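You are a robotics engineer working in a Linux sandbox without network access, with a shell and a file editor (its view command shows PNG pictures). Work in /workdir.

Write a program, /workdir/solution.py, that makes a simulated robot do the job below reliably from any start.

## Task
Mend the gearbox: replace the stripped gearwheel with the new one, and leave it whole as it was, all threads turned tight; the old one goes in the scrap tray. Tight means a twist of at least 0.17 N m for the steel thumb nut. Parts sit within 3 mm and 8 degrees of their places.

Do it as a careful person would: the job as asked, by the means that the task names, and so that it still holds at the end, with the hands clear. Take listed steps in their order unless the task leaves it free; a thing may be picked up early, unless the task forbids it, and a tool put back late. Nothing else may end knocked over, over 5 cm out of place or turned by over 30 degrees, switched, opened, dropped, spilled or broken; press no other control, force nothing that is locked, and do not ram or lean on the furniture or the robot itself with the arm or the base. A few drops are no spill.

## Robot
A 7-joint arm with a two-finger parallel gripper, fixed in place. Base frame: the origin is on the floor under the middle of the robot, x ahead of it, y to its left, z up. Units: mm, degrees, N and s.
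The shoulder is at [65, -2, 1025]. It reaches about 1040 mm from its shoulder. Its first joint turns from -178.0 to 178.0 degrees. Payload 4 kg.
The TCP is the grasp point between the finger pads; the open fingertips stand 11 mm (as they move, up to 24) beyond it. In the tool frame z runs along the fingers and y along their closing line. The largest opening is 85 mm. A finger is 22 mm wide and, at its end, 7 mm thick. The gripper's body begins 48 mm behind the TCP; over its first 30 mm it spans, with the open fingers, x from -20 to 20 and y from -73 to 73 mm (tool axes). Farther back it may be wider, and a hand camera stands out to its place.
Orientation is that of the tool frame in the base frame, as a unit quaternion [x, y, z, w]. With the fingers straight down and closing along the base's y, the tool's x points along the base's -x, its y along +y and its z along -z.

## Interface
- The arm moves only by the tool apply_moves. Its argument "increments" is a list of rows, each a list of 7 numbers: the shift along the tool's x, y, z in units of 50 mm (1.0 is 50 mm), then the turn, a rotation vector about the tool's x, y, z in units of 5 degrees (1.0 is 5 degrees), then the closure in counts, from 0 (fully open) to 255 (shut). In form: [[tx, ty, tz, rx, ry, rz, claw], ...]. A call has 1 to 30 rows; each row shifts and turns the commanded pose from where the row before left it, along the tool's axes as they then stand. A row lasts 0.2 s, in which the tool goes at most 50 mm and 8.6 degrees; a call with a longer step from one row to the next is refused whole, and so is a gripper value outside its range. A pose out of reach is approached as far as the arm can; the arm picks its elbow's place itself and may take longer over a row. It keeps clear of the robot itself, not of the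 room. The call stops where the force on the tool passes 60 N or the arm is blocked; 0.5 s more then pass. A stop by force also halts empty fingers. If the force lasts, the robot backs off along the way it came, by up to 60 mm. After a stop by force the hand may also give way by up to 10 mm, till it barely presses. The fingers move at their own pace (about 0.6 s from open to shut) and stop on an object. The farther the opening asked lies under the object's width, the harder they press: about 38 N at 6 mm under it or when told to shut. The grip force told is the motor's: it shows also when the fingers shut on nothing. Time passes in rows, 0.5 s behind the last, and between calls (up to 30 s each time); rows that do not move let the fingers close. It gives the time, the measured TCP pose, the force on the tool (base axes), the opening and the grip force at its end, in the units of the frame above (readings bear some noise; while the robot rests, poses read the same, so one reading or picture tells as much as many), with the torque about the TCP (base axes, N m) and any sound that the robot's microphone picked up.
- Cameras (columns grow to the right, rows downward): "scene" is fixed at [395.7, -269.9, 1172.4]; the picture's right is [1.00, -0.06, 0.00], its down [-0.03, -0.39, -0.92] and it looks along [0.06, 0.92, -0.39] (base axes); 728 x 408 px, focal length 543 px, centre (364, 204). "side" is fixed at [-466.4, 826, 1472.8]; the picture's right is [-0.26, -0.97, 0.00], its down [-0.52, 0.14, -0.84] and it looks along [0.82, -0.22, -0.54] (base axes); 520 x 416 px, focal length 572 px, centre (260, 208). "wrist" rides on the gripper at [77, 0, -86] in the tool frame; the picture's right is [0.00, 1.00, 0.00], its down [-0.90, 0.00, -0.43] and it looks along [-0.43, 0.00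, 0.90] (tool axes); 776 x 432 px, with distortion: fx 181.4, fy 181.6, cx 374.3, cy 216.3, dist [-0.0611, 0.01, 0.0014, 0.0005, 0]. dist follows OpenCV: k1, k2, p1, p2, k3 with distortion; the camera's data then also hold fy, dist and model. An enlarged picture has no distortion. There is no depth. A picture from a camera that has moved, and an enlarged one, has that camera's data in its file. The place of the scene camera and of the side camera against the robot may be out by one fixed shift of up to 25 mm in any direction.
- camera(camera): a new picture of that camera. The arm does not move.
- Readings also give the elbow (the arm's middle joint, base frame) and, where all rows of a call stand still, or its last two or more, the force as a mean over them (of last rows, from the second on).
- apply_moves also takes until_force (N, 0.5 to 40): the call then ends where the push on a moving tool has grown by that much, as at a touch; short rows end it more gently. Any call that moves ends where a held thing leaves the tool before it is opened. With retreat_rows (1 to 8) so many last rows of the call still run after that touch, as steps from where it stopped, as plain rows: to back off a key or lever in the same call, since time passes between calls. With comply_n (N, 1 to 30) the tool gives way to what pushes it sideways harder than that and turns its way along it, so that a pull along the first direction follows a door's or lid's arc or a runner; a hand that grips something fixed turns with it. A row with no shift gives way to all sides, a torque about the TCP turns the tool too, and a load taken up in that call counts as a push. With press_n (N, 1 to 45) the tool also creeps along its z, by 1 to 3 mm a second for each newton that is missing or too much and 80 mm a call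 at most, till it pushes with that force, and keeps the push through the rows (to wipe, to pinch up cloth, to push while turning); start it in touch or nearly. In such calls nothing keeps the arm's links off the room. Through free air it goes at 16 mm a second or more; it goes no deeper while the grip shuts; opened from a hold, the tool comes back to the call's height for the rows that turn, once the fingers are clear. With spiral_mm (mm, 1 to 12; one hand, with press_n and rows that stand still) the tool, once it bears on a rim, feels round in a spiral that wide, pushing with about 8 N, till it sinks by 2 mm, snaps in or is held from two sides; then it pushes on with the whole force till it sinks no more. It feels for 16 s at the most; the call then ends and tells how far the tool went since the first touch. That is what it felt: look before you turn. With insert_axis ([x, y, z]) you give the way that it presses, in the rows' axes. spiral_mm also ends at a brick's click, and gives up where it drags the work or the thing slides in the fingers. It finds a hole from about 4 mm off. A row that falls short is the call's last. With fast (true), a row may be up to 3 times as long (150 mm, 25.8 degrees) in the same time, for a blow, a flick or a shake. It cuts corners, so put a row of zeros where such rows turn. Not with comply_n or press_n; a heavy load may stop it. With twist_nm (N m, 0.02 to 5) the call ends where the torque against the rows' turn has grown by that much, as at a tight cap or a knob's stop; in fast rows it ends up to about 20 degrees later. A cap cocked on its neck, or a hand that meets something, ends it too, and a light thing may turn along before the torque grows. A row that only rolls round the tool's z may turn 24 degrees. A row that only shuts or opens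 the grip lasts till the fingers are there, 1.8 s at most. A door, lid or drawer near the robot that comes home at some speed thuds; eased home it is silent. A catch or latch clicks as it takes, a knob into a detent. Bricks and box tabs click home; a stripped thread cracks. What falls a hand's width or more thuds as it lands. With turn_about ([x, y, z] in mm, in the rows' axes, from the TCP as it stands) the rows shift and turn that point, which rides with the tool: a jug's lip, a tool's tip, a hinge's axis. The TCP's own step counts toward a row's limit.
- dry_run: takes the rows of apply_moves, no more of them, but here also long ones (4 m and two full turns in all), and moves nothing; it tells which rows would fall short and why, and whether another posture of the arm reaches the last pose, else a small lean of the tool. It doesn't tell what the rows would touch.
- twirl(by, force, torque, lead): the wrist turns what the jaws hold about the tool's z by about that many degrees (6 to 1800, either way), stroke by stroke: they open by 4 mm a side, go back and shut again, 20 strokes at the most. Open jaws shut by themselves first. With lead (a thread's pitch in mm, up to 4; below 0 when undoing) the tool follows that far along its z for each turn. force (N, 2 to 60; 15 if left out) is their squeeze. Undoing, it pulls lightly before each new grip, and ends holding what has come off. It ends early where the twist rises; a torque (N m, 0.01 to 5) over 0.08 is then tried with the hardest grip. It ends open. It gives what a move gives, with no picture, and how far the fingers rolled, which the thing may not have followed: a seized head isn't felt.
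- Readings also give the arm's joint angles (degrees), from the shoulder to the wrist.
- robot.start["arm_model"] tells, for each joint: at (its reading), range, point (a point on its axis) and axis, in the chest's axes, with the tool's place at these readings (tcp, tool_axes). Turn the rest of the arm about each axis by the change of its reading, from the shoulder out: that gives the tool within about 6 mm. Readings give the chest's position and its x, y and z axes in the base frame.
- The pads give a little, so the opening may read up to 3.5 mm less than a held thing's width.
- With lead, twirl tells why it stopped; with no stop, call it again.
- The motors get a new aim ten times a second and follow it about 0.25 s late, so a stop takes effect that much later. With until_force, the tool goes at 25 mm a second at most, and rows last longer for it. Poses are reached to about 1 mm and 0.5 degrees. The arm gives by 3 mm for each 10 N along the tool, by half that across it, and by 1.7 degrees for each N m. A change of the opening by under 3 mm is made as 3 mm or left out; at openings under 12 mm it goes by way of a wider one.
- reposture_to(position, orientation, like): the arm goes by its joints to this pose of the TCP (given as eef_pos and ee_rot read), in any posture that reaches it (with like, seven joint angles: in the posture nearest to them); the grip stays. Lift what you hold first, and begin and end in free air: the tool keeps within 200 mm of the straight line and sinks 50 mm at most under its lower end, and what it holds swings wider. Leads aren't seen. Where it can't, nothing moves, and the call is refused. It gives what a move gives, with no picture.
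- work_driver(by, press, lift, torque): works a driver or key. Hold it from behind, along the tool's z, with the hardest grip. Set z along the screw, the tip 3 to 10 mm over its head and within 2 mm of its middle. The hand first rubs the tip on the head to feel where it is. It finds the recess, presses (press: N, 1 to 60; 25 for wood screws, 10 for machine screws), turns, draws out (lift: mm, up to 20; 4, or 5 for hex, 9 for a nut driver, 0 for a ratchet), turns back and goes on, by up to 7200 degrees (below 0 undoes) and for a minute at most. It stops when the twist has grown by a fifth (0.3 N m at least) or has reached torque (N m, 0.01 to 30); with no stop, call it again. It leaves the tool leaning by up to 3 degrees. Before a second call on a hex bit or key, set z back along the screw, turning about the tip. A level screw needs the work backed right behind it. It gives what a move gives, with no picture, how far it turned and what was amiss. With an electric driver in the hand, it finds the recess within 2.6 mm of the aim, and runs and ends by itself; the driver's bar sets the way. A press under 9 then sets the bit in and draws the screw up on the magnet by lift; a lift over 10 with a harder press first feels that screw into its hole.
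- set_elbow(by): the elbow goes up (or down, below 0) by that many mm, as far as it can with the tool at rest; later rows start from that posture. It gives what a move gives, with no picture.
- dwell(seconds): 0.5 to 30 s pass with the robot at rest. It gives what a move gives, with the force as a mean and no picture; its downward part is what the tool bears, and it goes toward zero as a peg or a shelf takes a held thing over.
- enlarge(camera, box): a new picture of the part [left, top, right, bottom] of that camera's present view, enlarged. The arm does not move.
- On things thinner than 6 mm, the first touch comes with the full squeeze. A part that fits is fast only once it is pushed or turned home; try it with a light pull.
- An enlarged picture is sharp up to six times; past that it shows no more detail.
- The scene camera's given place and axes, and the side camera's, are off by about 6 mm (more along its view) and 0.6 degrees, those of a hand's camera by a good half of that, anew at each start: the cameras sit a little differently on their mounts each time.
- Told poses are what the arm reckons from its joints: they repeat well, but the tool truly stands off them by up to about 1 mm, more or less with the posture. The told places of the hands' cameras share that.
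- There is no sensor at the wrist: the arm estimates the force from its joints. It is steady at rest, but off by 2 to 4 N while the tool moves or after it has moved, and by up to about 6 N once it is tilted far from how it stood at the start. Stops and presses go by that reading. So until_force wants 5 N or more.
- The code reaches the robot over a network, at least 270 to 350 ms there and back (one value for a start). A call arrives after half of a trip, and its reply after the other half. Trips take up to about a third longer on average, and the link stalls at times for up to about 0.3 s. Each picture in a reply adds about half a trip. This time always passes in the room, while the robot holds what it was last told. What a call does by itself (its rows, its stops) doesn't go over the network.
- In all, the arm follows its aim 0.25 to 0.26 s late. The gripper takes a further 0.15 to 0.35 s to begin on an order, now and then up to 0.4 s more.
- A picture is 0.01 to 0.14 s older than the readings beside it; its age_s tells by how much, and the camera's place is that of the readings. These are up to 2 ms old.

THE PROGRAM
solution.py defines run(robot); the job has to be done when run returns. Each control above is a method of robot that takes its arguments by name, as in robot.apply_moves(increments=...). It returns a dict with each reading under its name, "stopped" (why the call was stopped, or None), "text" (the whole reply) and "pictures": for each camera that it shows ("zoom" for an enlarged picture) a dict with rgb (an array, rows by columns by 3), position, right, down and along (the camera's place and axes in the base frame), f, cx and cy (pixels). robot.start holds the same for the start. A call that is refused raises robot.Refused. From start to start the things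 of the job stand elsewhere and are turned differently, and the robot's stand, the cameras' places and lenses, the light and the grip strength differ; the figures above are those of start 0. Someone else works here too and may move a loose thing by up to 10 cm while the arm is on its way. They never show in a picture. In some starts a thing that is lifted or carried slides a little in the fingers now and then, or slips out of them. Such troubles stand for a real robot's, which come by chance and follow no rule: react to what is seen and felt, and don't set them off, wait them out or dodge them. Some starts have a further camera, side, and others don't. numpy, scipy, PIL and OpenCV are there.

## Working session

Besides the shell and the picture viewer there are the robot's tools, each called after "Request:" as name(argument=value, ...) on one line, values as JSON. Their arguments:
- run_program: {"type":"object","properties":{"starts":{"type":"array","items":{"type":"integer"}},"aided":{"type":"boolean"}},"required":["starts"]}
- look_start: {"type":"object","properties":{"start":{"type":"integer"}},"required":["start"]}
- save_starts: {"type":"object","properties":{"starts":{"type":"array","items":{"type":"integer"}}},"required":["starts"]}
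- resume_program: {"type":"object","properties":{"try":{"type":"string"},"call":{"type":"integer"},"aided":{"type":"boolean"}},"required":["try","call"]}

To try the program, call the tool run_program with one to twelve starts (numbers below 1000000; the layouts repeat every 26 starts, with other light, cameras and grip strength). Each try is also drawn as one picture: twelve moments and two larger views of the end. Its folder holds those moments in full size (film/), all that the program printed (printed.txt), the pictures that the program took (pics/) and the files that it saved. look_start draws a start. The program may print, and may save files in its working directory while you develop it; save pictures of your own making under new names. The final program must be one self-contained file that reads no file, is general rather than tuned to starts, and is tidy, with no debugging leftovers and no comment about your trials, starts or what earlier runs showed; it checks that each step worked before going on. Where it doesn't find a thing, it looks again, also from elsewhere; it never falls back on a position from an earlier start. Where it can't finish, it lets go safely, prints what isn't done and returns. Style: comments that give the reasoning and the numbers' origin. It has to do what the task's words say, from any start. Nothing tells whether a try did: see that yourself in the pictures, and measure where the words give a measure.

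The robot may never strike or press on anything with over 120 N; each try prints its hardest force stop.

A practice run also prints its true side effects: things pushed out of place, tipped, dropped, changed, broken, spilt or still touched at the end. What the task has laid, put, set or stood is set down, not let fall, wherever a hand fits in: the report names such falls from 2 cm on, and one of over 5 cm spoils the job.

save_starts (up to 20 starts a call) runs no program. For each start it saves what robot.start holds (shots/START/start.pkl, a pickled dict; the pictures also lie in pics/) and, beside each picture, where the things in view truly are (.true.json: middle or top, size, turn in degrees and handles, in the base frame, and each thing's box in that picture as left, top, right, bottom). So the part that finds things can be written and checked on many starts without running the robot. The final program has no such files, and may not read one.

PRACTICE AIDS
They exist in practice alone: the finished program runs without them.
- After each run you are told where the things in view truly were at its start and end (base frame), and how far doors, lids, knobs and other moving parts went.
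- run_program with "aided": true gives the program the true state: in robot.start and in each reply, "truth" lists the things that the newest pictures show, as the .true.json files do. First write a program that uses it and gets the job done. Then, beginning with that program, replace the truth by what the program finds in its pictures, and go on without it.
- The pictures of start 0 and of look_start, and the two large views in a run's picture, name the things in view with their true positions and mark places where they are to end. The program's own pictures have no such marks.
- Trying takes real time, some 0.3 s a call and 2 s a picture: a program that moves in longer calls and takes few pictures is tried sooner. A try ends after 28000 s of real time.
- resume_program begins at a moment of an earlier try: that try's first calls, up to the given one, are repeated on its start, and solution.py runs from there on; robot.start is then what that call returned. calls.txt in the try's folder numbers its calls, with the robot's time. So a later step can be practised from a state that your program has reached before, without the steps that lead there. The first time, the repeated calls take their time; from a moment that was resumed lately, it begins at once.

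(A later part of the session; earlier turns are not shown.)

```bash
cd /workdir && sed -n 1,330p src/e_job.py
```

```text
# ----------------------------------------------------------------------------- the job

SEEN, SURE = 0.6, 0.75    # a thing that is there shows 0.75 to 0.98 of its edges, a wrong pose mostly under 0.5
CLEARANCE = 12.0          # over the tallest thing, when going sideways
CAUGHT = 3.0              # whatever can catch a part stops it 6 mm or more over its seat
PITCH = 1.0               # of the M6 studs
THREAD = 6.5              # how far a nut rises before it is surely off its thread
STROKE = 300.0            # a whole number of the nut's flats, and within the last joint's range
TIGHT = 0.17              # the twist that the task asks for


class Part:
    """A loose thing. seat: its place in the gearbox's frame; entry: the height there of the top of
    what it slides onto; width: between the fingers; tips: how far the fingertips stay over its
    foot; sides: the camera's headings in its frame at which the fingers meet it squarely."""

    def __init__(self, name, shape, seat=(0, 0, 0), entry=0.0, width=0.0, tips=0.0, sides=range(0, 360, 15)):
        self.name, self.shape, self.seat, self.entry = name, shape, pose(seat), entry
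        self.width, self.tips, self.sides = width, tips, sides
        self.body = [(shape, np.eye(4))]
        self.hull = shape.hull()
        self.pose = None
        self.mounted = False
        self.tight = False
        self.driver, self.ratio = None, 0.0       # the part that turns it, and by how much

    def outline(self, T, margin):
        """The corners of a box around it at pose T."""
        low, high = self.hull.min(0) - [margin, margin, 0], self.hull.max(0) + [margin, margin, 0]
        return apply(T, [[x, y, z] for x in (low[0], high[0]) for y in (low[1], high[1]) for z in (low[2], high[2])])

    def turns(self, reach=180.0):
        """Turns to try, up to `reach` either way. A step moves the rim by 2 mm at most, and a
        tooth by 1 mm, which is how close a tooth's edges lie."""
        reach = min(reach, self.shape.period / 2)
        step = min(np.degrees(2.0 / norm(self.hull[:, :2]).max()), 1.8)
        return np.linspace(-reach, reach, 2 * int(np.ceil(reach / step)) + 1)


class Repair:
    def __init__(self, robot):
        self.robot, self.arm = robot, Arm(robot)
        self.base = Part("gearbox", base_shape())
        self.pinion = Part("drive pinion", pinion_shape(), (-SHAFTS, 0, 12))
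        self.old, self.new = (Part(name, gearwheel_shape(missing), (0, 0, 12), 51, 28.5, 11, range(0, 360, 36))
                              for name, missing in (("stripped gearwheel", range(16, 20)), ("new gearwheel", ())))
        self.output = Part("output gear", output_shape(), (SHAFTS, 0, 22), 47, 16, 13)
        self.spacer = Part("spacer", spacer_shape(), (0, 0, 33), 51, 16, 2)
        self.bridge = Part("bridge", bridge_shape(), (0, 0, 44), 58, 38, 1.5, (0, 180))
        self.nuts = [Part(f"thumb nut at the {end} end", nut_shape(), (x, 0, 49), 58, 23.2, 3, range(15, 360, 30))
                     for end, x in (("crank", -STUDS), ("output", STUDS))]
        self.crank = Part("crank wheel", crank_shape(), (-SHAFTS, 0, 52), 64, 46, 13)
        self.tray = Part("scrap tray", tray_shape())
        for part, driver, ratio in ((self.new, self.pinion, -10 / 24), (self.output, self.new, -10 / 24),
                                    (self.crank, self.pinion, 1.0)):
            part.driver, part.ratio = driver, ratio
        self.covers = [self.crank, *self.nuts, self.bridge, self.spacer, self.output]   # as they come off
        self.parts = [self.base, self.pinion, self.old, *self.covers, self.new, self.tray]
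        for part in self.parts[:-2]:
            part.mounted = True
        self.table = None                         # the height of the bench
        self.bench = None                         # the last overview and its clutter
        self.held, self.grip = None, None         # the part in the fingers, and its pose in the tool's frame
        self.doubts = []                          # what has to be reported at the end

    # ------------------------------------------------------------------------- what is where

    def known(self, but=()):
        return [part for part in self.parts if part.pose is not None and part is not self.held and part not in but]

    def things(self, but=()):
        """Shapes and poses of all that is known, the held part included."""
        held = [(self.held.shape, self.arm.tool @ self.grip)] if self.held and self.held not in but else []
        return [(part.shape, part.pose) for part in self.known(but)] + held

    def assembly(self):
        return [part for part in self.parts if part.mounted]

    def gearbox(self):
        """The base and all that is on it, as one body."""
        return [(part.shape, part.seat if part.pose is None else inv(self.base.pose) @ part.pose)
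                for part in self.assembly()]

    def move_gearbox(self, T):
        for part, (_, inner) in zip(self.assembly(), self.gearbox()):
            part.pose = T @ inner

    def seat_of(self, part):
        """Where the part goes, turned to suit the one that drives it."""
        turn = part.ratio * wrap(yaw_of(inv(self.base.pose) @ part.driver.pose), 180) if part.driver else 0.0
        return self.base.pose @ part.seat @ pose(yaw=turn)

    def side_for(self, part):
        """The fingers have room across the gearbox, and the camera sees most when over its middle."""
        return yaw_of(self.base.pose) + (0 if part.seat[0, 3] < 0 else 180)

    def hand_for(self, part, place, grip):
        """The tool's pose that puts a part at a place, as near to side_for as its symmetry allows."""
        off, period = wrap(self.side_for(part) - yaw_of(place @ inv(grip))), part.shape.period
        return place @ pose(yaw=round(off / period) * period if period else off) @ inv(grip)

    # ------------------------------------------------------------------------- getting about

    def safe_height(self, T):
        """The TCP's height at which the hand, turned like T, and its load pass over everything."""
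        lowest = np.array([[0, 0, fingertip(0)]])
        if self.held:
            lowest = np.vstack([lowest, apply(self.grip, self.held.hull)])
        tallest = max(apply(part.pose, part.hull)[:, 2].max() for part in self.known())
        return tallest + CLEARANCE + T[2, 3] - apply(T, lowest)[:, 2].min()

    def climb(self):
        short = self.safe_height(self.arm.aim) - self.arm.aim[2, 3]
        if short > 2:
            self.arm.rise(short, 15.0)

    def travel(self, target):
        """Goes to the safe height over a pose, or to the pose if that is higher."""
        self.climb()
        self.arm.move(self.arm.within_reach(at_height(target, max(target[2, 3], self.safe_height(target)))), 30.0)

    def lookout(self, point):
        """A pose from which the hand camera sees 650 by 400 mm of bench around a point on it."""
        side = self.arm.azimuth(point)
        if self.base.pose is not None:
            side -= wrap(side - yaw_of(self.base.pose) - 90, 180)
        return self.arm.within_reach(hand_pose(point - 90 * heading(side) + 260 * UP, side))

    def look_around(self, point, radius):
        return self.arm.look(point + np.c_[ring(radius, 12), np.zeros(12)])

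    # ------------------------------------------------------------------------- finding things

    def find_gearbox(self):
        """Rays of two cameras say roughly where the blue bridge is; a look from above settles it."""
        arm = self.arm
        sightings = [s for picture in self.robot.start["pictures"].values() for s in bridge_sightings(picture)]
        first, tried = arm.aim, []
        for swing in (0, 25, -25, 50, -50):
            if swing:
                arm.move(turned(first, swing * UP, arm.shoulder))
                for camera in ("wrist", "scene"):
                    sightings += bridge_sightings(self.robot.camera(camera=camera)["pictures"][camera])
            for place in [p for p in crossings(sightings) if all(norm(p - q) > 30 for q in tried)][:2]:
                tried.append(place)
                above = self.lookout(place - 30 * UP)
                arm.move(arm.within_reach(at_height(above, max(above[2, 3], first[2, 3] - 80))))
                fit = self.spot_gearbox(self.look_around(place, 170), place[2] - 49 + np.arange(-60, 61, 12))
                if fit.score > SEEN:
                    self.table = fit.pose[2, 3]
                    return self.move_gearbox(fit.pose)
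        raise Unfinished("the gearbox was not found")

    def spot_gearbox(self, view, levels):
        """The gearbox anywhere in a picture from above, standing at one of these heights."""
        body, best = self.gearbox(), Fit(None, 0.0, 0)
        for pixels in patches(colour_mask(view.rgb, BLUE), 61)[:2]:
            guesses = []
            for level in levels:
                flat = view.on_level(pixels, level + 49)[:, :2].astype(np.float32)
                middle, (a, b), angle = cv2.minAreaRect(flat)
                guesses += [pose((*middle, level), angle + 90 * (a < b) + turn) for turn in (-3, 0, 3, 177, 180, 183)]
            fit = search(view, body, guesses, 50, [8, 8, 12, 0, 0, 3], keep=6)
            fit = refine(view, body, fit.pose, [3, 3, 5, 0, 0, 1])
            best = max(best, fit, key=lambda f: f.score)
        return best

    def calibrate(self):
        """Feels the bench's height, then finds how the hand camera sits on its mount."""
        arm = self.arm
        self.survey()
        arm.jaws(25)
        probe = self.free_spot(self.spacer, inv(hand_pose(fingertip(25) * UP, 0)))
        self.travel(probe)
        arm.lower(shifted(probe, 22 * UP))
        if not arm.feel_down(probe[2, 3] - 20):
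            raise Unfinished("the bench is not where the gearbox seems to stand")
        arm.rise(2.5)
        arm.rise(-5, 0.5, until_force=5)
        self.look_around(probe[:3, 3], 20)        # a picture tells the tool's height best
        self.table = arm.tool[2, 3] - fingertip(25)
        self.move_gearbox(at_height(self.base.pose, self.table))
        self.climb()
        arm.opening = 85
        for _ in range(3):
            middle, body = self.base.pose[:3, 3], self.gearbox()
            out = arm.azimuth(middle)
            stands = [(-10, 0, roll) for roll in (-150, -75, 0, 75, 150)] + [(-77, 70, 30), (-77, -70, -30)]
            views, fits = [], []
            for ahead, left, roll in stands:
                self.travel(hand_pose(apply(pose(middle, out), [ahead, left, 0]), out + roll))
                view = arm.look(self.base.outline(self.base.pose, 15))
                guesses = [shifted(self.base.pose, z * UP) for z in (-8, -4, 0, 4, 8)]
                fit = search(view, body, guesses, 16, [5, 5, 5, 1, 1, 3], keep=2)
                fit = refine(view, body, fit.pose, [5, 5, 5, 1, 1, 3], reach=1.0)
                if fit.score > SEEN:
                    views.append(view)
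                    fits.append(fit)
            if len(views) >= 6:
                correction, T, error = solve_mount(views, body, fits, self.table)
                if error < 0.35:
                    arm.correction = correction
                    return self.move_gearbox(T)
            self.sight_gearbox()
        raise Unfinished("the pictures of the gearbox do not agree")

    def survey(self, point=None):
        """An overview of the bench, by default of the gearbox and the room in front of it."""
        if point is None:
            point = self.base.pose[:3, 3] - 40 * heading(yaw_of(self.lookout(self.base.pose[:3, 3])))
        self.travel(self.lookout(point))
        view = self.look_around(point, 230)
        self.bench = view, clutter(view, self.table)

    def sight_gearbox(self, but=None):
        """Finds the gearbox anew, as every touch may have nudged it: from where the hand is, else
        from higher up. The part `but` is no guide to it. Tells how far it has moved."""
        last = at_height(self.base.pose, self.table)
        guides = [part for part in self.assembly() if part is not but]
        body, others = [(part.shape, inv(self.base.pose) @ part.pose) for part in guides], self.things(but=guides)
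        for span, turns in ((4, (-1.5, 0, 1.5)), (30, range(-16, 17, 2)), (110, range(-45, 46, 3))):
            if span > 100:
                self.travel(self.lookout(last[:3, 3]))
            view = self.arm.look(self.base.outline(last, span + 4))
            fit = search(view, body, [last @ pose(yaw=t) for t in turns], span, [3, 3, 0.5, 0, 0, 2], others, keep=3)
            fit = refine(view, body, fit.pose, [1, 1, 0.3, 0, 0, 1], others, 0.8)
            if fit.score > SEEN and fit.count > 200:
                self.move_gearbox(fit.pose)
                return gap(last, fit.pose)
        raise Mishap("the gearbox is not where it was")

    def sight_on_shaft(self, part):
        """Looks for a part on its seat, else anywhere along its shaft, and measures its pose."""
        seat, others = self.base.pose @ part.seat, self.things(but=[part])
        near, top = pose(seat[:3, 3], yaw_of(part.pose)), max(part.entry - part.seat[2, 3], 0)
        view = self.arm.look(np.vstack([part.outline(shifted(near, z * UP), 4) for z in (0, top)]))
        for heights in ([0], np.arange(0, top + 2, 2)):
            guesses = [near @ pose(z * UP, turn) for z in heights for turn in part.turns(1 if part is self.bridge else 30)]
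            fit = search(view, part.body, guesses, 0, [0.3, 0.3, 1.5, 0, 0, 3], others, keep=8)
            if fit.score > SURE:
                break
        if fit.pose[2, 3] - seat[2, 3] < CAUGHT:  # one picture confounds height and place, so use the known height
            home = refine(view, part.body, at_height(fit.pose, seat[2, 3]), [1, 1, 0, 0, 0, 1], others, 1.0)
            fit = home if home.score > fit.score - 0.1 else fit
        if fit.score > SEEN and norm(fit.pose[:2, 3] - seat[:2, 3]) < 2:
            part.pose = fit.pose
            return True
        return False

    def sight_loose(self, part, near):
        """Looks for a part that stands on its foot within 12 mm of a pose, turned any way."""
        view = self.arm.look(part.outline(near, 16))
        others, slack = self.things(but=[part]), [3, 3, 0, 0, 0, 4]
        fit = search(view, part.body, [near @ pose(yaw=turn) for turn in part.turns()], 12, slack, others, keep=8)
        if part in (self.new, self.old):          # one tooth on, only the small wheel tells the difference
            fit = max((refine(view, part.body, fit.pose @ pose(yaw=turn), slack, others, 0.6)
                       for turn in range(0, int(part.shape.period), 15)), key=lambda f: f.score)
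        if fit.score > SEEN:
            part.pose = fit.pose
        return fit.score > SEEN

    def hover(self, part, T):
        self.travel(hand_pose(T[:3, 3], self.side_for(part)))

    def clutter_without(self, parts):
        """The last overview's clutter, less these parts and the slivers that they leave."""
        view, covered = self.bench
        covered = covered.astype(np.uint8)
        for part in parts:
            hull = view.project(apply(part.pose, np.vstack([part.hull, part.hull * [1, 1, 0]])))
            cv2.fillConvexPoly(covered, cv2.convexHull(hull.astype(np.int32)), 0)
        return cv2.morphologyEx(covered, cv2.MORPH_OPEN, np.ones((9, 9), np.uint8)).astype(bool)

    def candidates(self, part):
        """Poses in the last overview at which something like the part stands, the likeliest first."""
        view, covered = self.bench[0], self.clutter_without(self.known(but=[part]))
        length, fits = np.ptp(part.hull[:, 0]), []
        for pixels in patches(covered, 1):
            flat = view.on_level(pixels, self.table + part.hull[:, 2].mean())[:, :2].astype(np.float32)
            middle, sides, _ = cv2.minAreaRect(flat)
            if 0.6 * length < max(sides) < 1.5 * length + 30:
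                guesses = [pose((*middle, self.table), turn) for turn in np.arange(0, part.shape.period or 1, 4)]
                fits.append(search(view, part.body, guesses, 25, [3, 3, 0, 0, 0, 4], self.things(but=[part])))
        return [fit.pose for fit in sorted(fits, key=lambda f: -f.score)[:3] if fit.score > 0.4]

    def find_nearby(self, part):
        """Looks for a part from right above its last known place."""
        self.hover(part, part.pose)
        seat = (self.base.pose @ part.seat)[:3, 3]
        if norm(seat[:2] - part.pose[:2, 3]) > 6:
            return self.sight_loose(part, part.pose)
        part.pose, part.mounted = pose(seat, yaw_of(part.pose)), True
        if self.sight_gearbox(but=part) > 8:
            return self.find_nearby(part)
        part.mounted = self.sight_on_shaft(part)
        return part.mounted

    def find(self, part):
        """Finds a part where it was last, or else anywhere on the bench, and ends above it."""
        if part.pose is not None and self.find_nearby(part):
            return
        middle = self.base.pose[:3, 3] - 40 * heading(yaw_of(self.lookout(self.base.pose[:3, 3])))
        for along in (0, 220, -220):
            self.survey(middle + along * self.base.pose[:3, 0])
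            for guess in self.candidates(part):
                self.hover(part, guess)
                if self.sight_loose(part, guess):
                    return
        raise Unfinished(f"the {part.name} was not found")

    def free_spot(self, part, grip):
        """The tool's pose that sets the part on bare bench on the near side of the gearbox, as
        close to its seat as there is room for it and for the opened fingers."""
        view, covered = self.bench
        box = at_height(self.base.pose, self.table)
        line = np.arange(-320, 321, 2.0)
        cells = np.dstack([*np.meshgrid(line, line), np.zeros((len(line),) * 2)])
        pixels = view.project(apply(box, cells))
        bare = (view.inside(pixels) & (view.sample(covered.astype(np.uint8), pixels) == 0)).astype(np.uint8)
        for other in self.known():
            flat = apply(inv(box) @ other.pose, other.hull)[:, :2]
            cv2.fillConvexPoly(bare, cv2.convexHull(((flat - line[0]) / 2).astype(np.int32)), 0)
        hand = self.hand_for(part, box, grip)
        fingers = np.c_[oblong(-12, 12, -part.width / 2 - 26, part.width / 2 + 26), np.full(4, 12)]
        footprint = np.zeros((131, 131), np.uint8)
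        for points in (fingers, apply(grip, part.hull)):
            flat = apply(inv(box) @ hand, points)[:, :2]
            cv2.fillConvexPoly(footprint, cv2.convexHull((flat / 2 + 65).astype(np.int32)), 1)
        footprint = cv2.dilate(footprint, np.ones((9, 9), np.uint8))               # 8 mm to spare
        spots = cells[cv2.erode(bare, footprint, borderValue=0) > 0]
```

```bash
cd /workdir && sed -n 330,660p src/e_job.py
```

```text
        spots = cells[cv2.erode(bare, footprint, borderValue=0) > 0]
        spots = spots[spots[:, 1] * apply(inv(box), self.arm.shoulder)[1] >= 0]
        for spot in spots[np.argsort(norm(spots - part.seat[:3, 3]))]:
            T = shifted(hand, box[:3, :3] @ spot)
            if self.serves(T):
                return T
        raise Unfinished(f"there is no room on the bench for the {part.name}")

    # ------------------------------------------------------------------------- taking and setting down

    def in_the_way(self, part, T):
        """How many points of other things the opened hand would meet on its way down to a pose."""
        around = np.vstack([apply(inv(T) @ other.pose, other.hull) for other in self.known(but=[part])])
        return hand_shape(part.width + 12).hides(around, apply(inv(T), T[:3, 3] - 1e5 * UP)).sum()

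    def serves(self, T):
        """Whether the arm reaches a pose and can lift a part clear from there."""
        return self.arm.reaches(at_height(T, self.safe_height(T) + 15))

    def grasp_pose(self, part):
        """Of the ways to take a part, one with room for the fingers that suits its seat."""
        arm, seat, options = self.arm, self.base.pose @ part.seat, []
        tips = apply(part.pose, part.tips * UP)
        for side in part.sides:
            upright = hand_pose(tips + fingertip(part.width) * UP, yaw_of(part.pose) + side)
            outward = upright[:3, 1] * np.sign(np.cos(np.radians(arm.wind(upright))))
            for lean in range(0, 31, 3):          # leaning about the closing line keeps the pads upright
                T = shifted(turned(upright, lean * outward, tips), 11 * np.sin(np.radians(lean)) * UP)
                if self.serves(T) and abs(arm.wind(T)) < 165:
                    askew = wrap(yaw_of(self.hand_for(part, seat, inv(T) @ part.pose)) - self.side_for(part))
                    options.append((20 * self.in_the_way(part, T) + 10 * lean + abs(askew)
                                    + 0.05 * abs(arm.wind(T) - arm.wind(arm.aim)), T))
                    break
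        if not options:
            raise Unfinished(f"the {part.name} is out of reach")
        return min(options, key=lambda option: option[0])[1]

    def reach_for(self, part, T):
        self.climb()
        self.arm.opening = part.width + 12
        self.travel(T)
        self.arm.lower(T)

    def pick(self, part):
        arm, mounted = self.arm, part.mounted
        if part in self.nuts and mounted:
            self.unscrew(part)
        else:
            self.reach_for(part, self.grasp_pose(part))
            arm.grasp(part.width)
        # Its height is known as long as it stands, so one picture fixes the rest.
        view = arm.look(part.outline(part.pose, 4))
        fit = search(view, part.body, [part.pose @ pose(yaw=turn) for turn in part.turns(3.5)], 2.5,
                     [2, 2, 0, 0, 0, 3], self.things(but=[part]))
        if fit.score < SEEN:
            raise Mishap("it is not between the fingers as it should be")
        self.held, self.grip, part.mounted = part, inv(arm.tool) @ fit.pose, False
        self.bench = self.bench[0], self.clutter_without([part])
        start = arm.aim
        if (mounted and self.takes_along()) or arm.rise(self.safe_height(start) - arm.aim[2, 3], 5.0, until_force=12):
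            arm.rise(start[2, 3] + 0.5 - arm.aim[2, 3], 1.5, until_force=24)     # the easing pull counts as a push
            self.release()
            raise Mishap("it does not come off by itself")

    def takes_along(self):
        """Lifts the held part by 7 mm and tells whether it sticks, or anything next to it rises too.
        The gearbox is too light for that to show as a force."""
        arm, before, place = self.arm, self.arm.tool, self.held.pose[:3, 3]
        arm.rise(7, 2.5)
        view = arm.look(self.held.outline(self.held.pose, 30))
        lift = (arm.tool - before)[:3, 3]

        def fit(other, shares, slack):
            guesses = [shifted(other.pose, share * lift) @ pose(yaw=turn) for share in shares for turn in other.turns(2.5)]
            return search(view, other.body, guesses, 0, slack, self.things(but=[other]), keep=3)

        for other in self.assembly():
            stayed = fit(other, [0], [0.3, 0.3, 0, 0, 0, 1])
            if stayed.count > 40 and stayed.score < SURE:
                rose = fit(other, [0.5, 0.75, 1], np.ones(6))
                height = apply(rose.pose @ inv(other.pose), place)[2] - place[2]
                if rose.count > 40 and height > 2.5 and rose.score > max(stayed.score + 0.22, SEEN):
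                    return True
        return lift[2] < 4.5                      # the arm gives that much only under the gearbox's weight

    def check_grip(self):
        """Measures the held part's pose anew, as it may have slid, swung or spun between the pads."""
        part, tool = self.held, self.arm.tool
        view = self.arm.look(np.vstack([part.outline(shifted(tool @ self.grip, -z * UP), 5) for z in (0, 8)]))
        tool = self.arm.tool
        T, axes = tool @ self.grip, tool[:3, :3]
        fit = refine(view, part.body, T, [0.3, 0.3, 0, 0, 0, 0.5], reach=0.6, axes=axes)
        pinch = apply(tool, [0, 0, fingertip(part.width) - 4])
        for swings in ([0], [-16, -10, -5, 5, 10, 16]):
            if fit.score < SURE:
                guesses = [turned(shifted(T, -sunk * UP), swing * axes[:, 1], pinch) @ pose(yaw=spin)
                           for sunk in (0, 2, 4, 6, 9) for swing in swings for spin in part.turns(12)]
                slid = search(view, part.body, guesses, 6, [2, 0.5, 2, 0, 3, 2], keep=10, axes=axes)
                fit = slid if slid.score > fit.score + 0.05 else fit
        if fit.score < SEEN:
            raise Mishap("it hangs askew in the fingers")
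        self.grip = inv(tool) @ fit.pose

    def release(self):
        part, self.held = self.held, None
        part.pose = self.arm.tool @ self.grip
        self.arm.jaws(part.width + 12)

    def set_down(self, target):
        """Lowers the held part till it stands, with the tool near `target`, and lets go."""
        self.travel(target)
        self.arm.lower(shifted(target, 10 * UP))
        if not self.arm.feel_down(target[2, 3] - 14):
            raise Mishap("there is nothing under it")
        self.release()

    def park(self, part):
        self.set_down(self.free_spot(part, self.grip))
        part.pose = pose((*part.pose[:2, 3], self.table), yaw_of(part.pose))

    def scrap(self, part):
        """Sets the part into the tray, 10 mm short of its middle; to reach a far tray the hand leans."""
        self.find(self.tray)
        out = self.arm.azimuth(self.tray.pose[:3, 3])
        floor = apply(self.tray.pose, 4 * UP) - 10 * heading(out)
        level = shifted(self.arm.aim, floor - (self.arm.aim @ self.grip)[:3, 3])
        for lean in range(0, 31, 2):
            T = turned(level, lean * heading(out - 90), floor)
            T = shifted(T, (floor[2] - apply(T @ self.grip, part.hull)[:, 2].min()) * UP)
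            if self.serves(T):
                self.set_down(T)
                part.pose = pose(floor, yaw_of(part.pose))
                return
        raise Unfinished("the scrap tray is out of reach")

    def mount(self, part):
        """Slides the held part onto its shaft; the depth at which it stops tells how that went."""
        arm = self.arm
        enough = THREAD + 1.2 if part in self.nuts else CAUGHT
        aside = 55 if part in (self.bridge, self.crank) else 0   # from right above, these hide their seats
        for _ in range(4):
            home = self.hand_for(part, self.seat_of(part), self.grip)
            self.travel(shifted(home, -aside * heading(arm.azimuth(home[:3, 3]))))
            self.check_grip()
            if self.sight_gearbox() > 8:
                continue
            if part.driver:
                self.sight_on_shaft(part.driver)
            home = self.hand_for(part, self.seat_of(part), self.grip)
            if self.in_the_way(part, home) or tilt_of(home) < 165 or not self.serves(home):
                raise Mishap("this grip does not suit its seat")
            self.travel(home)
            arm.lower(shifted(home, (part.entry - part.seat[2, 3] + 3) * UP))
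            arm.feel_down(home[2, 3] - 4)
            for radius in (1.2, 1.6, 2.0):
                if arm.tool[2, 3] - home[2, 3] > enough:
                    arm.rub(radius, 3 * radius if part.driver else 0.2)
                    arm.feel_down(home[2, 3] - 4)
            if arm.tool[2, 3] - home[2, 3] < enough:
                break
        else:
            raise Mishap("it does not go onto its shaft")
        if part in self.nuts:
            return self.screw_down(part)
        wound = yaw_of(inv(self.base.pose) @ self.seat_of(part))
        if part is self.crank and abs(wound) > 8:                # meshing has turned the gears: back as they stood
            arm.move(turned(shifted(arm.aim, UP), -wound * UP, self.seat_of(part)[:3, 3]))
        self.release()

    # ------------------------------------------------------------------------- threads

    def wind_back(self, nut, wind):
        """Lets go of a nut and turns the wrist by whole flats to about `wind`. The hand follows
        the nut along its thread by as much as the last stroke has moved it."""
        back = 30 * round((wind - self.arm.wind(self.arm.aim)) / 30)
        self.arm.jaws(nut.width + 8)
        self.arm.rise(-PITCH * back / 360)
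        self.arm.roll(back)

    def unscrew(self, nut):
        """Turns a nut off its thread and ends holding it. Within a stroke the arm's give takes up the lead."""
        arm, lead = self.arm, PITCH * STROKE / 360
        side = arm.azimuth(nut.pose[:3, 3]) - STROKE / 2
        side -= wrap(side - yaw_of(nut.pose) - 15, 30)           # square on two flats
        self.reach_for(nut, hand_pose(apply(nut.pose, (nut.tips + fingertip(nut.width) + lead / 2) * UP), side))
        nut.tight = False
        while True:
            arm.grasp(nut.width)
            arm.roll(STROKE)
            nut.pose = shifted(nut.pose, lead * UP)
            if nut.pose[2, 3] - self.seat_of(nut)[2, 3] > THREAD:
                return
            self.wind_back(nut, -STROKE / 2)

    def screw_down(self, nut):
        """Runs the held nut down from the start of its thread and tightens it.

        Once it is snug, the pads ride up from its flats (23.2 mm across) onto its corners (24 mm).
        Each corner passed shoves the gearbox by a millimetre, so the last turn is made in steps."""
        arm, ahead, flats = self.arm, 360 * THREAD / PITCH, self.arm.width
        self.held, nut.pose = None, arm.tool @ self.grip         # from here on it must not be lifted
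        arm.rise(-1.2)                                           # about 4 N, for the thread to take
        while ahead > -720:
            wind = arm.wind(arm.aim)
            snug = arm.roll(-min(wind + STROKE / 2, max(ahead - 270, 20)), twist_nm=0.4) or arm.width > flats + 0.25
            ahead -= wind - arm.wind(arm.aim)
            if snug or arm.wind(arm.aim) < 5 - STROKE / 2:
                self.wind_back(nut, STROKE / 2)
                nut.tight = snug and self.tighten(nut)
                if nut.tight:
                    return arm.jaws(nut.width + 12)
                arm.grasp(nut.width)
        raise Mishap("its thread has not taken")

    def tighten(self, nut):
        """Grips a nut that seems snug, turns it on, and tells whether it holds against that.

        The torque reading has a bias, and scatters by 0.08 N m from move to move. So the mean of
        six steps is compared with that of like steps made with open fingers. It has to pass TIGHT
        by three times its own scatter, unless the pads slip, as they do from 0.2 to 0.45 N m on."""
        arm = self.arm
        idle = np.mean([arm.nudge() for _ in range(15)][2:])
        arm.grasp(nut.width)
        torques, widths, twist = [], [], 0.0
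        for _ in range(45):
            torques.append(arm.nudge() - idle)
            widths.append(arm.width)
            twist, slips = max(twist, sum(torques[-6:]) / 6), np.ptp(widths) > 0.55
            if twist > (TIGHT if slips else TIGHT + 0.11):
                return True
        if slips:
            self.doubts.append(f"The fingers slip round the {nut.name} at about {twist:.2f} N m; it may not be tight.")
        return slips

    # ------------------------------------------------------------------------- the steps

    def recover(self):
        """Leaves the hand empty after a mishap. A part still held is set down first."""
        arm, part = self.arm, self.held
        if part and arm.least_width:
            try:
                return self.park(part)
            except (Mishap, Unfinished):
                if arm.least_width:
                    arm.feel_down(self.table)
        if part:
            self.release()
            part.pose = pose((*part.pose[:2, 3], self.table), yaw_of(part.pose))
        else:
            arm.jaws(max(arm.opening, arm.width + 12))

    def shift(self, part, put, arrived):
        """Takes a part and puts it somewhere, till a look shows that it has arrived."""
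        for _ in range(10):
            try:
                self.find(part)
                if arrived(part):
                    return
                self.pick(part)
                put(part)
            except Mishap as mishap:
                print(f"{part.name}: {mishap}; trying again")
                self.recover()
        raise Unfinished(f"the {part.name} could not be put in its place")

    def on_bench(self, part):
        return not part.mounted

    def in_tray(self, part):
        if part.mounted:
            return False
        self.find(self.tray)
        return (np.abs(apply(inv(self.tray.pose) @ part.pose, part.hull)[:, :2]) < [63, 53]).all()

    def seated(self, part):
        return (part.mounted and part.pose[2, 3] - self.seat_of(part)[2, 3] < CAUGHT
                and (part.tight or part not in self.nuts))

    def prepare(self):
        self.find_gearbox()
        self.calibrate()
        self.find(self.tray)
        self.find(self.new)

    def take_off(self, part):
        self.survey()
        self.shift(part, self.park, self.on_bench)

    def steps(self):
        """The job as a list of (words, action)."""
        discard = partial(self.shift, self.old, self.scrap, self.in_tray)
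        return [("find the gearbox, the tray and the new gearwheel", self.prepare),
                *((f"take off the {part.name}", partial(self.take_off, part)) for part in self.covers),
                ("lay the stripped gearwheel in the tray", discard),
                *((f"fit the {part.name}", partial(self.shift, part, self.mount, self.seated))
                  for part in [self.new, *self.covers[::-1]]),
                ("see that the stripped gearwheel is still in the tray", discard)]

    def stand_clear(self):
        self.recover()
        if self.table is not None:
            self.climb()
            self.arm.move(self.arm.within_reach(at_height(self.arm.aim, self.table + 260)))


def run(robot):
    job = Repair(robot)
    steps = job.steps()
    troubles = (Mishap, Unfinished, robot.Refused)
    try:
        while steps:
            steps[0][1]()
            steps.pop(0)
        print("The gearbox is mended.", *job.doubts)
    except troubles as trouble:
        print(f"Stopped: {trouble}. Not done: {'; '.join(words for words, _ in steps)}.")
    try:
        job.stand_clear()
    except troubles as trouble:
        print(f"The hand may not be clear: {trouble}.")
```

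```bash
cd /workdir && cat smp.py t8.py t9.py w2.py off.py lg.sh; ls runs | tail -30
```

```text
exec(open('/workdir/off.py').read())
import re
def samples():
    out=[]
    for f in sorted(glob.glob('/workdir/runs/019*/log.txt')):
        for l in open(f):
            if 'SAMPLE' in l and 'gone' not in l:
                a,b,c=l.split('SAMPLE')[1].split('|'); calls=[int(x) for x in b.split()]
                if len(calls)==5: out.append((f.split('/')[3],a.strip(),calls,c.strip()))
    return out
NAMES = {'crank wheel': 'crank wheel', 'bridge': 'gear bridge', 'spacer': 'shaft spacer', 'output gear': 'output gear', 'stripped gearwheel': 'stripped gearwheel', 'new gearwheel': 'gearwheel'}
def true_of(s):
    j,v,m=restore(s[0],s[2][1]); c=apply(j.base.pose,[float(x) for x in re.search(r'\[(.*)\]',s[3])[1].split()])
    T=[t for t in metas(s[0])[s[2][3]]['truth'] if t['name']==NAMES.get(s[1],'steel thumb nut')] or [t for t in m['truth'] if t['name']==NAMES.get(s[1],'steel thumb nut')]
    return min(T,key=lambda t:norm(np.array(t['centre'])-c))
def crop(v,im,c,r,n=160):
    p=v.project(np.array(c,float)); k=r/v.pixel_size(np.array(c,float))
    M=np.array([[2*k/n,0,p[0]-k],[0,2*k/n,p[1]-k]]); return cv2.warpAffine(im,M,(n,n),flags=cv2.WARP_INVERSE_MAP|cv2.INTER_LINEAR)
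def sheet(tiles,cols,out):
    while len(tiles)%cols: tiles.append(tiles[0]*0)
    cv2.imwrite(out,np.vstack([np.hstack(tiles[i:i+cols]) for i in range(0,len(tiles),cols)]))
import os; os.environ['OMP_NUM_THREADS']='1'; os.environ['OPENBLAS_NUM_THREADS']='1'
exec(open('/workdir/smp.py').read()); cv2.setNumThreads(1)
S=samples(); FITS=[]; _r=refine
def refine(*a,**k): FITS.append(_r(*a,**k)); return FITS[-1]
def one(i):
    s=S[i]; t=true_of(s); R_=[restore(s[0],c) for c in s[2][2:]]; j=R_[0][0]; views=[r[1] for r in R_]; FITS.clear()
    p=[p for p in j.parts if p.name==s[1]][0]; c=np.array(t['centre']); t0=time.process_time()
    near=np.r_[c[:2]+np.random.default_rng(i).normal(0,6,2),j.table]
    f=search_tumbled(views,p.shape,near,j.things(but=[p])); mid=p.shape.middle()
    def err(T): 
        e=tilt_of(T)-t['tilt']
        if p is j.spacer: e=min(e,180-tilt_of(T)-t['tilt'],key=abs)
        return norm(apply(T,mid)-c), e
    d,e=err(f.pose); ok=d<(4 if p is j.old else 2.6) and abs(e)<4; ev=lambda g:g.count*(g.score-.4)
    w=max([g for g in FITS[1::2] if err(g.pose)[0]>4 or abs(err(g.pose)[1])>8],key=ev,default=Fit(0,0,0))
    cv2.imwrite(f'/tmp/s{i}.png',np.hstack([crop(v,draw(v,p.body,f.pose,j.things(but=[p])),c,max(t['size'])/2+15,230) for v in views]))
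    pickle.dump(f.pose,open(f'/tmp/pose{i}.pkl','wb'))
    return f"{i}{'' if ok else f'!! d{d:.0f} e{e:.0f}'} {s[1][:3]} {f.score:.2f}/{ev(f):.0f}"+(f" ({w.score:.2f}/{ev(w):.0f})" if w.score>.45 else '')
from multiprocessing import Pool
R_=Pool(2).map(one,[int(a) for a in sys.argv[1:]] or range(len(S)),1)
print(' | '.join(R_)); print(sum('!!' in r for r in R_),'bad')
import os; os.environ['OMP_NUM_THREADS']='1'; os.environ['OPENBLAS_NUM_THREADS']='1'
exec(open('/workdir/smp.py').read()); exec(open('/workdir/w2.py').read()); cv2.setNumThreads(1)
S=samples(); P0=dict(P,stop=1,n=30); VAR=[eval(f'dict({a})') for a in sys.argv[1:]]
IDS=[2,4,6,9,11,12,13,18,19,20,23,26,28,31,34,35,36,45,46,47]
def one(i):
    s=S[i]; t=true_of(s); R_=[restore(s[0],c) for c in s[2][2:]]; j=R_[0][0]; views=[r[1] for r in R_]
    p=[p for p in j.parts if p.name==s[1]][0]; c=np.array(t['centre']); mid=UP*p.hull[:,2].max()/2; o=[]
    near=np.r_[c[:2]+np.random.default_rng(i).normal(0,6,2),j.table+15]
    def err(T): 
        e=tilt_of(T)-t['tilt']
        if p is j.spacer: e=min(e,180-tilt_of(T)-t['tilt'],key=abs)
        return norm(apply(T,mid)-c), e
    for v in VAR:
        P.update(P0); P.update(v); search_tumbled(views,p.shape,near,j.table,j.things(but=[p]))
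        o.append(([k for k,T in enumerate(DBG['first']) if err(T)[0]<9 and abs(err(T)[1])<17]+[99])[0])
    return o
from multiprocessing import Pool
R_=np.array(Pool(2).map(one,IDS,1)).T
print(' '.join(f'{i:2d}' for i in IDS))
for v,r in zip(VAR,R_): print(' '.join(f'{i:2d}' for i in r), f'{np.log1p(r).mean():.2f}', v)
def edge_fields(view, spread):
    """Like edge_maps, but smeared over `spread` pixels after the edges were found, so that a row
    of teeth answers to a model whose teeth stand elsewhere."""
    maps, shrink = edge_maps(view, P['blur'])
    if P['rect']: maps = np.maximum(maps, 0)
    scale = min(1.0, 1.5 / (spread * shrink))
    small = [cv2.resize(m[1:-1, 1:-1], None, fx=scale, fy=scale, interpolation=cv2.INTER_AREA) for m in maps]
    level = cv2.GaussianBlur(np.mean(small, 0), (0, 0), P['lev'])
    return np.array([np.minimum(cv2.GaussianBlur(m, (0, 0), P['g']) - (cv2.GaussianBlur(m, (0, 0), P['lev']) if P['own'] else level), P['cap']) for m in small]), shrink * scale


def vote(views, fields, shape, T, shifts):
    """The best of these shifts of a pose by the edge fields of all the views, and its merit."""
    merit = 0.0
    for view, (maps, shrink) in zip(views, fields):
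        points, tangents = shape.edges(apply(inv(T), view.eye))
        pick = np.random.default_rng(0).permutation(len(points))[:300]
        world, tangents = apply(T, points[pick]), tangents[pick] @ T[:3, :3].T
        seen = ~shape.hides(points[pick], apply(inv(T), view.eye))
        pixels = view.project(world[seen])
        way = view.project(world[seen] + 0.1 * tangents[seen]) - pixels
        which = np.round(np.arctan2(way[:, 1], way[:, 0]) * 8 / np.pi).astype(int) % 8
        middle = world.mean(0)
        slides = np.round((view.project(middle + shifts) - view.project(middle)) * shrink).astype(int)
        low = slides.min(0)
        cells = np.floor((pixels + 0.5) * shrink).astype(int) + low
        x, y = (np.clip(cells[:, k, None] + np.arange(np.ptp(slides[:, k]) + 1), 0, maps.shape[2 - k] - 1) for k in (0, 1))
        crowding = np.unique(cells // 3 @ [8, 8000] + which // 2, return_counts=True)[1]
        answer = maps[which[:, None, None], y[:, :, None], x[:, None]].sum(0) / norm(crowding) * len(pixels) ** P['pow']
        merit = merit + answer[slides[:, 1] - low[1], slides[:, 0] - low[0]]
    return merit.max(), shifted(T, shifts[merit.argmax()])


def lattice(step, span, heights):
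    line = np.arange(-int(span / step), int(span / step) + 1) * step
    return np.stack(np.meshgrid(line, line, heights), -1).reshape(-1, 3)


def search_tumbled(views, shape, near, table, others, span=22):
    hull, rng = shape.hull(), np.random.default_rng(0)
    middle, radius = UP * hull[:, 2].max() / 2, norm(hull[:, :2]).max()
    spread = float(np.clip(radius / 10, 1.0, 3.0))
    size = views[0].pixel_size(near)
    guesses = []
    for tilt in range(0, 181, 15):
        for way in np.linspace(0, 360, max(round(24 * np.sin(np.radians(tilt))), 1), endpoint=False):
            for spin in range(0, 180, 3) if radius > 50 else range(0, 360, 30) if hull[:, 2].max() > 40 else [0]:
                T = pose(near, turn=tilt * heading(way)) @ pose(-middle, spin)
                heights = apply(T, hull[::7])[:, 2]
                if np.ptp(heights) < 70:
                    guesses.append(shifted(T, (table + 10 - heights.min()) * UP))
    fields = [edge_fields(view, spread / size) for view in views]
    shifts = lattice(spread, span, np.arange(-12, 46, 2 * spread))
    ranked = sorted((vote(views, fields, shape, T, shifts) for T in guesses), key=lambda e: -e[0])
    best = []
    for _, T in ranked:
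        if len(best) < P['n'] and all(norm(apply(T, middle) - apply(B, middle)) > 5 or T[:3, 2] @ B[:3, 2] < 0.93 for B in best):
            best.append(T)
    DBG['first'] = best
    if P.get('stop'): return
    for finer, wobble, keep in ((0.6, 6, 8), (0.35, 3, 5)):
        step = max(finer * spread, 0.6)
        fields = [edge_fields(view, step / size) for view in views]
        shifts = lattice(step, 3.5 * step, np.arange(-6, 7, 2) * step)
        ranked = []
        for T in best:
            leader = vote(views, fields, shape, T, shifts)
            for k in range(48):
                turn = rng.normal(0, wobble, 3) * np.minimum(1, 30 / np.abs(hull).max(0)[[1, 0, 0]]) if k % 2 else UP * (7.5 * k + 15)
                leader = max(leader, vote(views, fields, shape, leader[1] @ pose(middle, turn=turn) @ pose(-middle), shifts), key=lambda e: e[0])
            ranked.append(leader)
        best = [T for _, T in sorted(ranked, key=lambda e: -e[0])[:keep]]
    body, slack = [(shape, np.eye(4))], [2, 2, 2, 5, 5, 5]
    fits = [refine(views[0], body, T, slack, others, 1.5, also=views[1:]) for T in best]
    fits = [refine(views[0], body, fit.pose, slack, others, 1.0, also=views[1:]) for fit in fits]
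    DBG['fits'] = fits
    return max(fits, key=lambda fit: fit.count * (fit.score - 0.4) - 1e4 * (apply(fit.pose, hull)[:, 2].min() < table - 2.5))
DBG={}
P=dict(blur=3,rect=0,lev=4,own=0,cap=9,pow=0,g=1.2,n=12)
import glob,pickle,time,sys
for f in sorted(glob.glob('/workdir/src/[a-y]_*.py')): exec(compile(open(f).read(),f,'exec'))
np.set_printoptions(precision=2,suppress=True,linewidth=180)
class R: start=pickle.load(open('/workdir/shots/0/start.pkl','rb'))
def metas(run): return {m['call']:m for m in pickle.load(open(f'/workdir/runs/{run}/meta.pkl','rb'))}
def restore(run,call):
    m=metas(run)[call]; j=Repair(R); st=m['state']; j.table=st['table']; j.grip=st['grip']
    for p in j.parts:
        p.pose,p.mounted=st['parts'][p.name]
        if p.name==st['held']: j.held=p
    pic=dict(m['pic'],rgb=cv2.imread(f'/workdir/runs/{run}/v{call:04d}.jpg')[:,:,::-1])
    v=View(pic,m['corr']); v.blockers=[(hand_shape(m['w']),m['tool'])]
    j.arm.correction=m['corr']; j.arm.aim=m['tool']
    j.arm.reading=dict(eef_pos=m['tool'][:3,3],ee_rot=Rotation.from_matrix(m['tool'][:3,:3]).as_quat(),gripper_width=m['w'])
    try: j.arm.tool=m['tool']
    except AttributeError: pass
    j.arm.look=lambda pts: v
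    return j,v,m
def draw(v,b,T,others=(),k=1,im=None):
    if im is None: im=cv2.resize(v.rgb[:,:,::-1],None,fx=k,fy=k,interpolation=cv2.INTER_CUBIC)
    p,t=visible_edges(v,b,T,others); w=apply(T,p)
    if len(w)==0: return im
    fine=max(.3/v.pixel_size(w.mean(0)),1.2)
    _,off,found=match_edges(v,w,t@T[:3,:3].T,fine)
    for q,ok in zip(v.project(w),found&(abs(off)<fine)):
        cv2.circle(im,tuple(int(x) for x in np.round(((q+.5)*k-.5)*16)),16,(0,255,0) if ok else (255,0,255),-1,cv2.LINE_AA,4)
    return im
#!/bin/bash
# lg.sh RUNDIR FROM TO : compact log between call numbers
awk -v a=$2 -v b=$3 '{ if (match($0,/^ *#[0-9]+/)) { n=$1; sub("#","",n); n+=0 } if (n>=a && n<=b) print }' runs/$1/log.txt | grep -v -E "^ *#[0-9]+ picture|^ *File|^ *~|^ *\^|Traceback" | sed -E 's/^ +//; s/ +/ /g; s/\[rt [0-9]+\]//; s/cpu[0-9.]+//; s/\[[-0-9. ]+\] y[-0-9.]+ (t[0-9.]+ box)/\1/; s/the force on the tool changed by as much as was asked.*/force/; s/\{.until_force.: ([0-9]+)\}/uf\1/' | cut -c1-${4:-260}
016_start2
016_start4
016_start6
016_start7
016_start8
017_start13
018_start15
018_start16
018_start17
018_start18
018_start2
018_start20
018_start21
018_start23
018_start24
018_start25
018_start7
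018_start8
019_start26
019_start27
019_start29
019_start30
019_start31
019_start32
019_start35
019_start36
019_start37
019_start38
019_start39
019_start40
```

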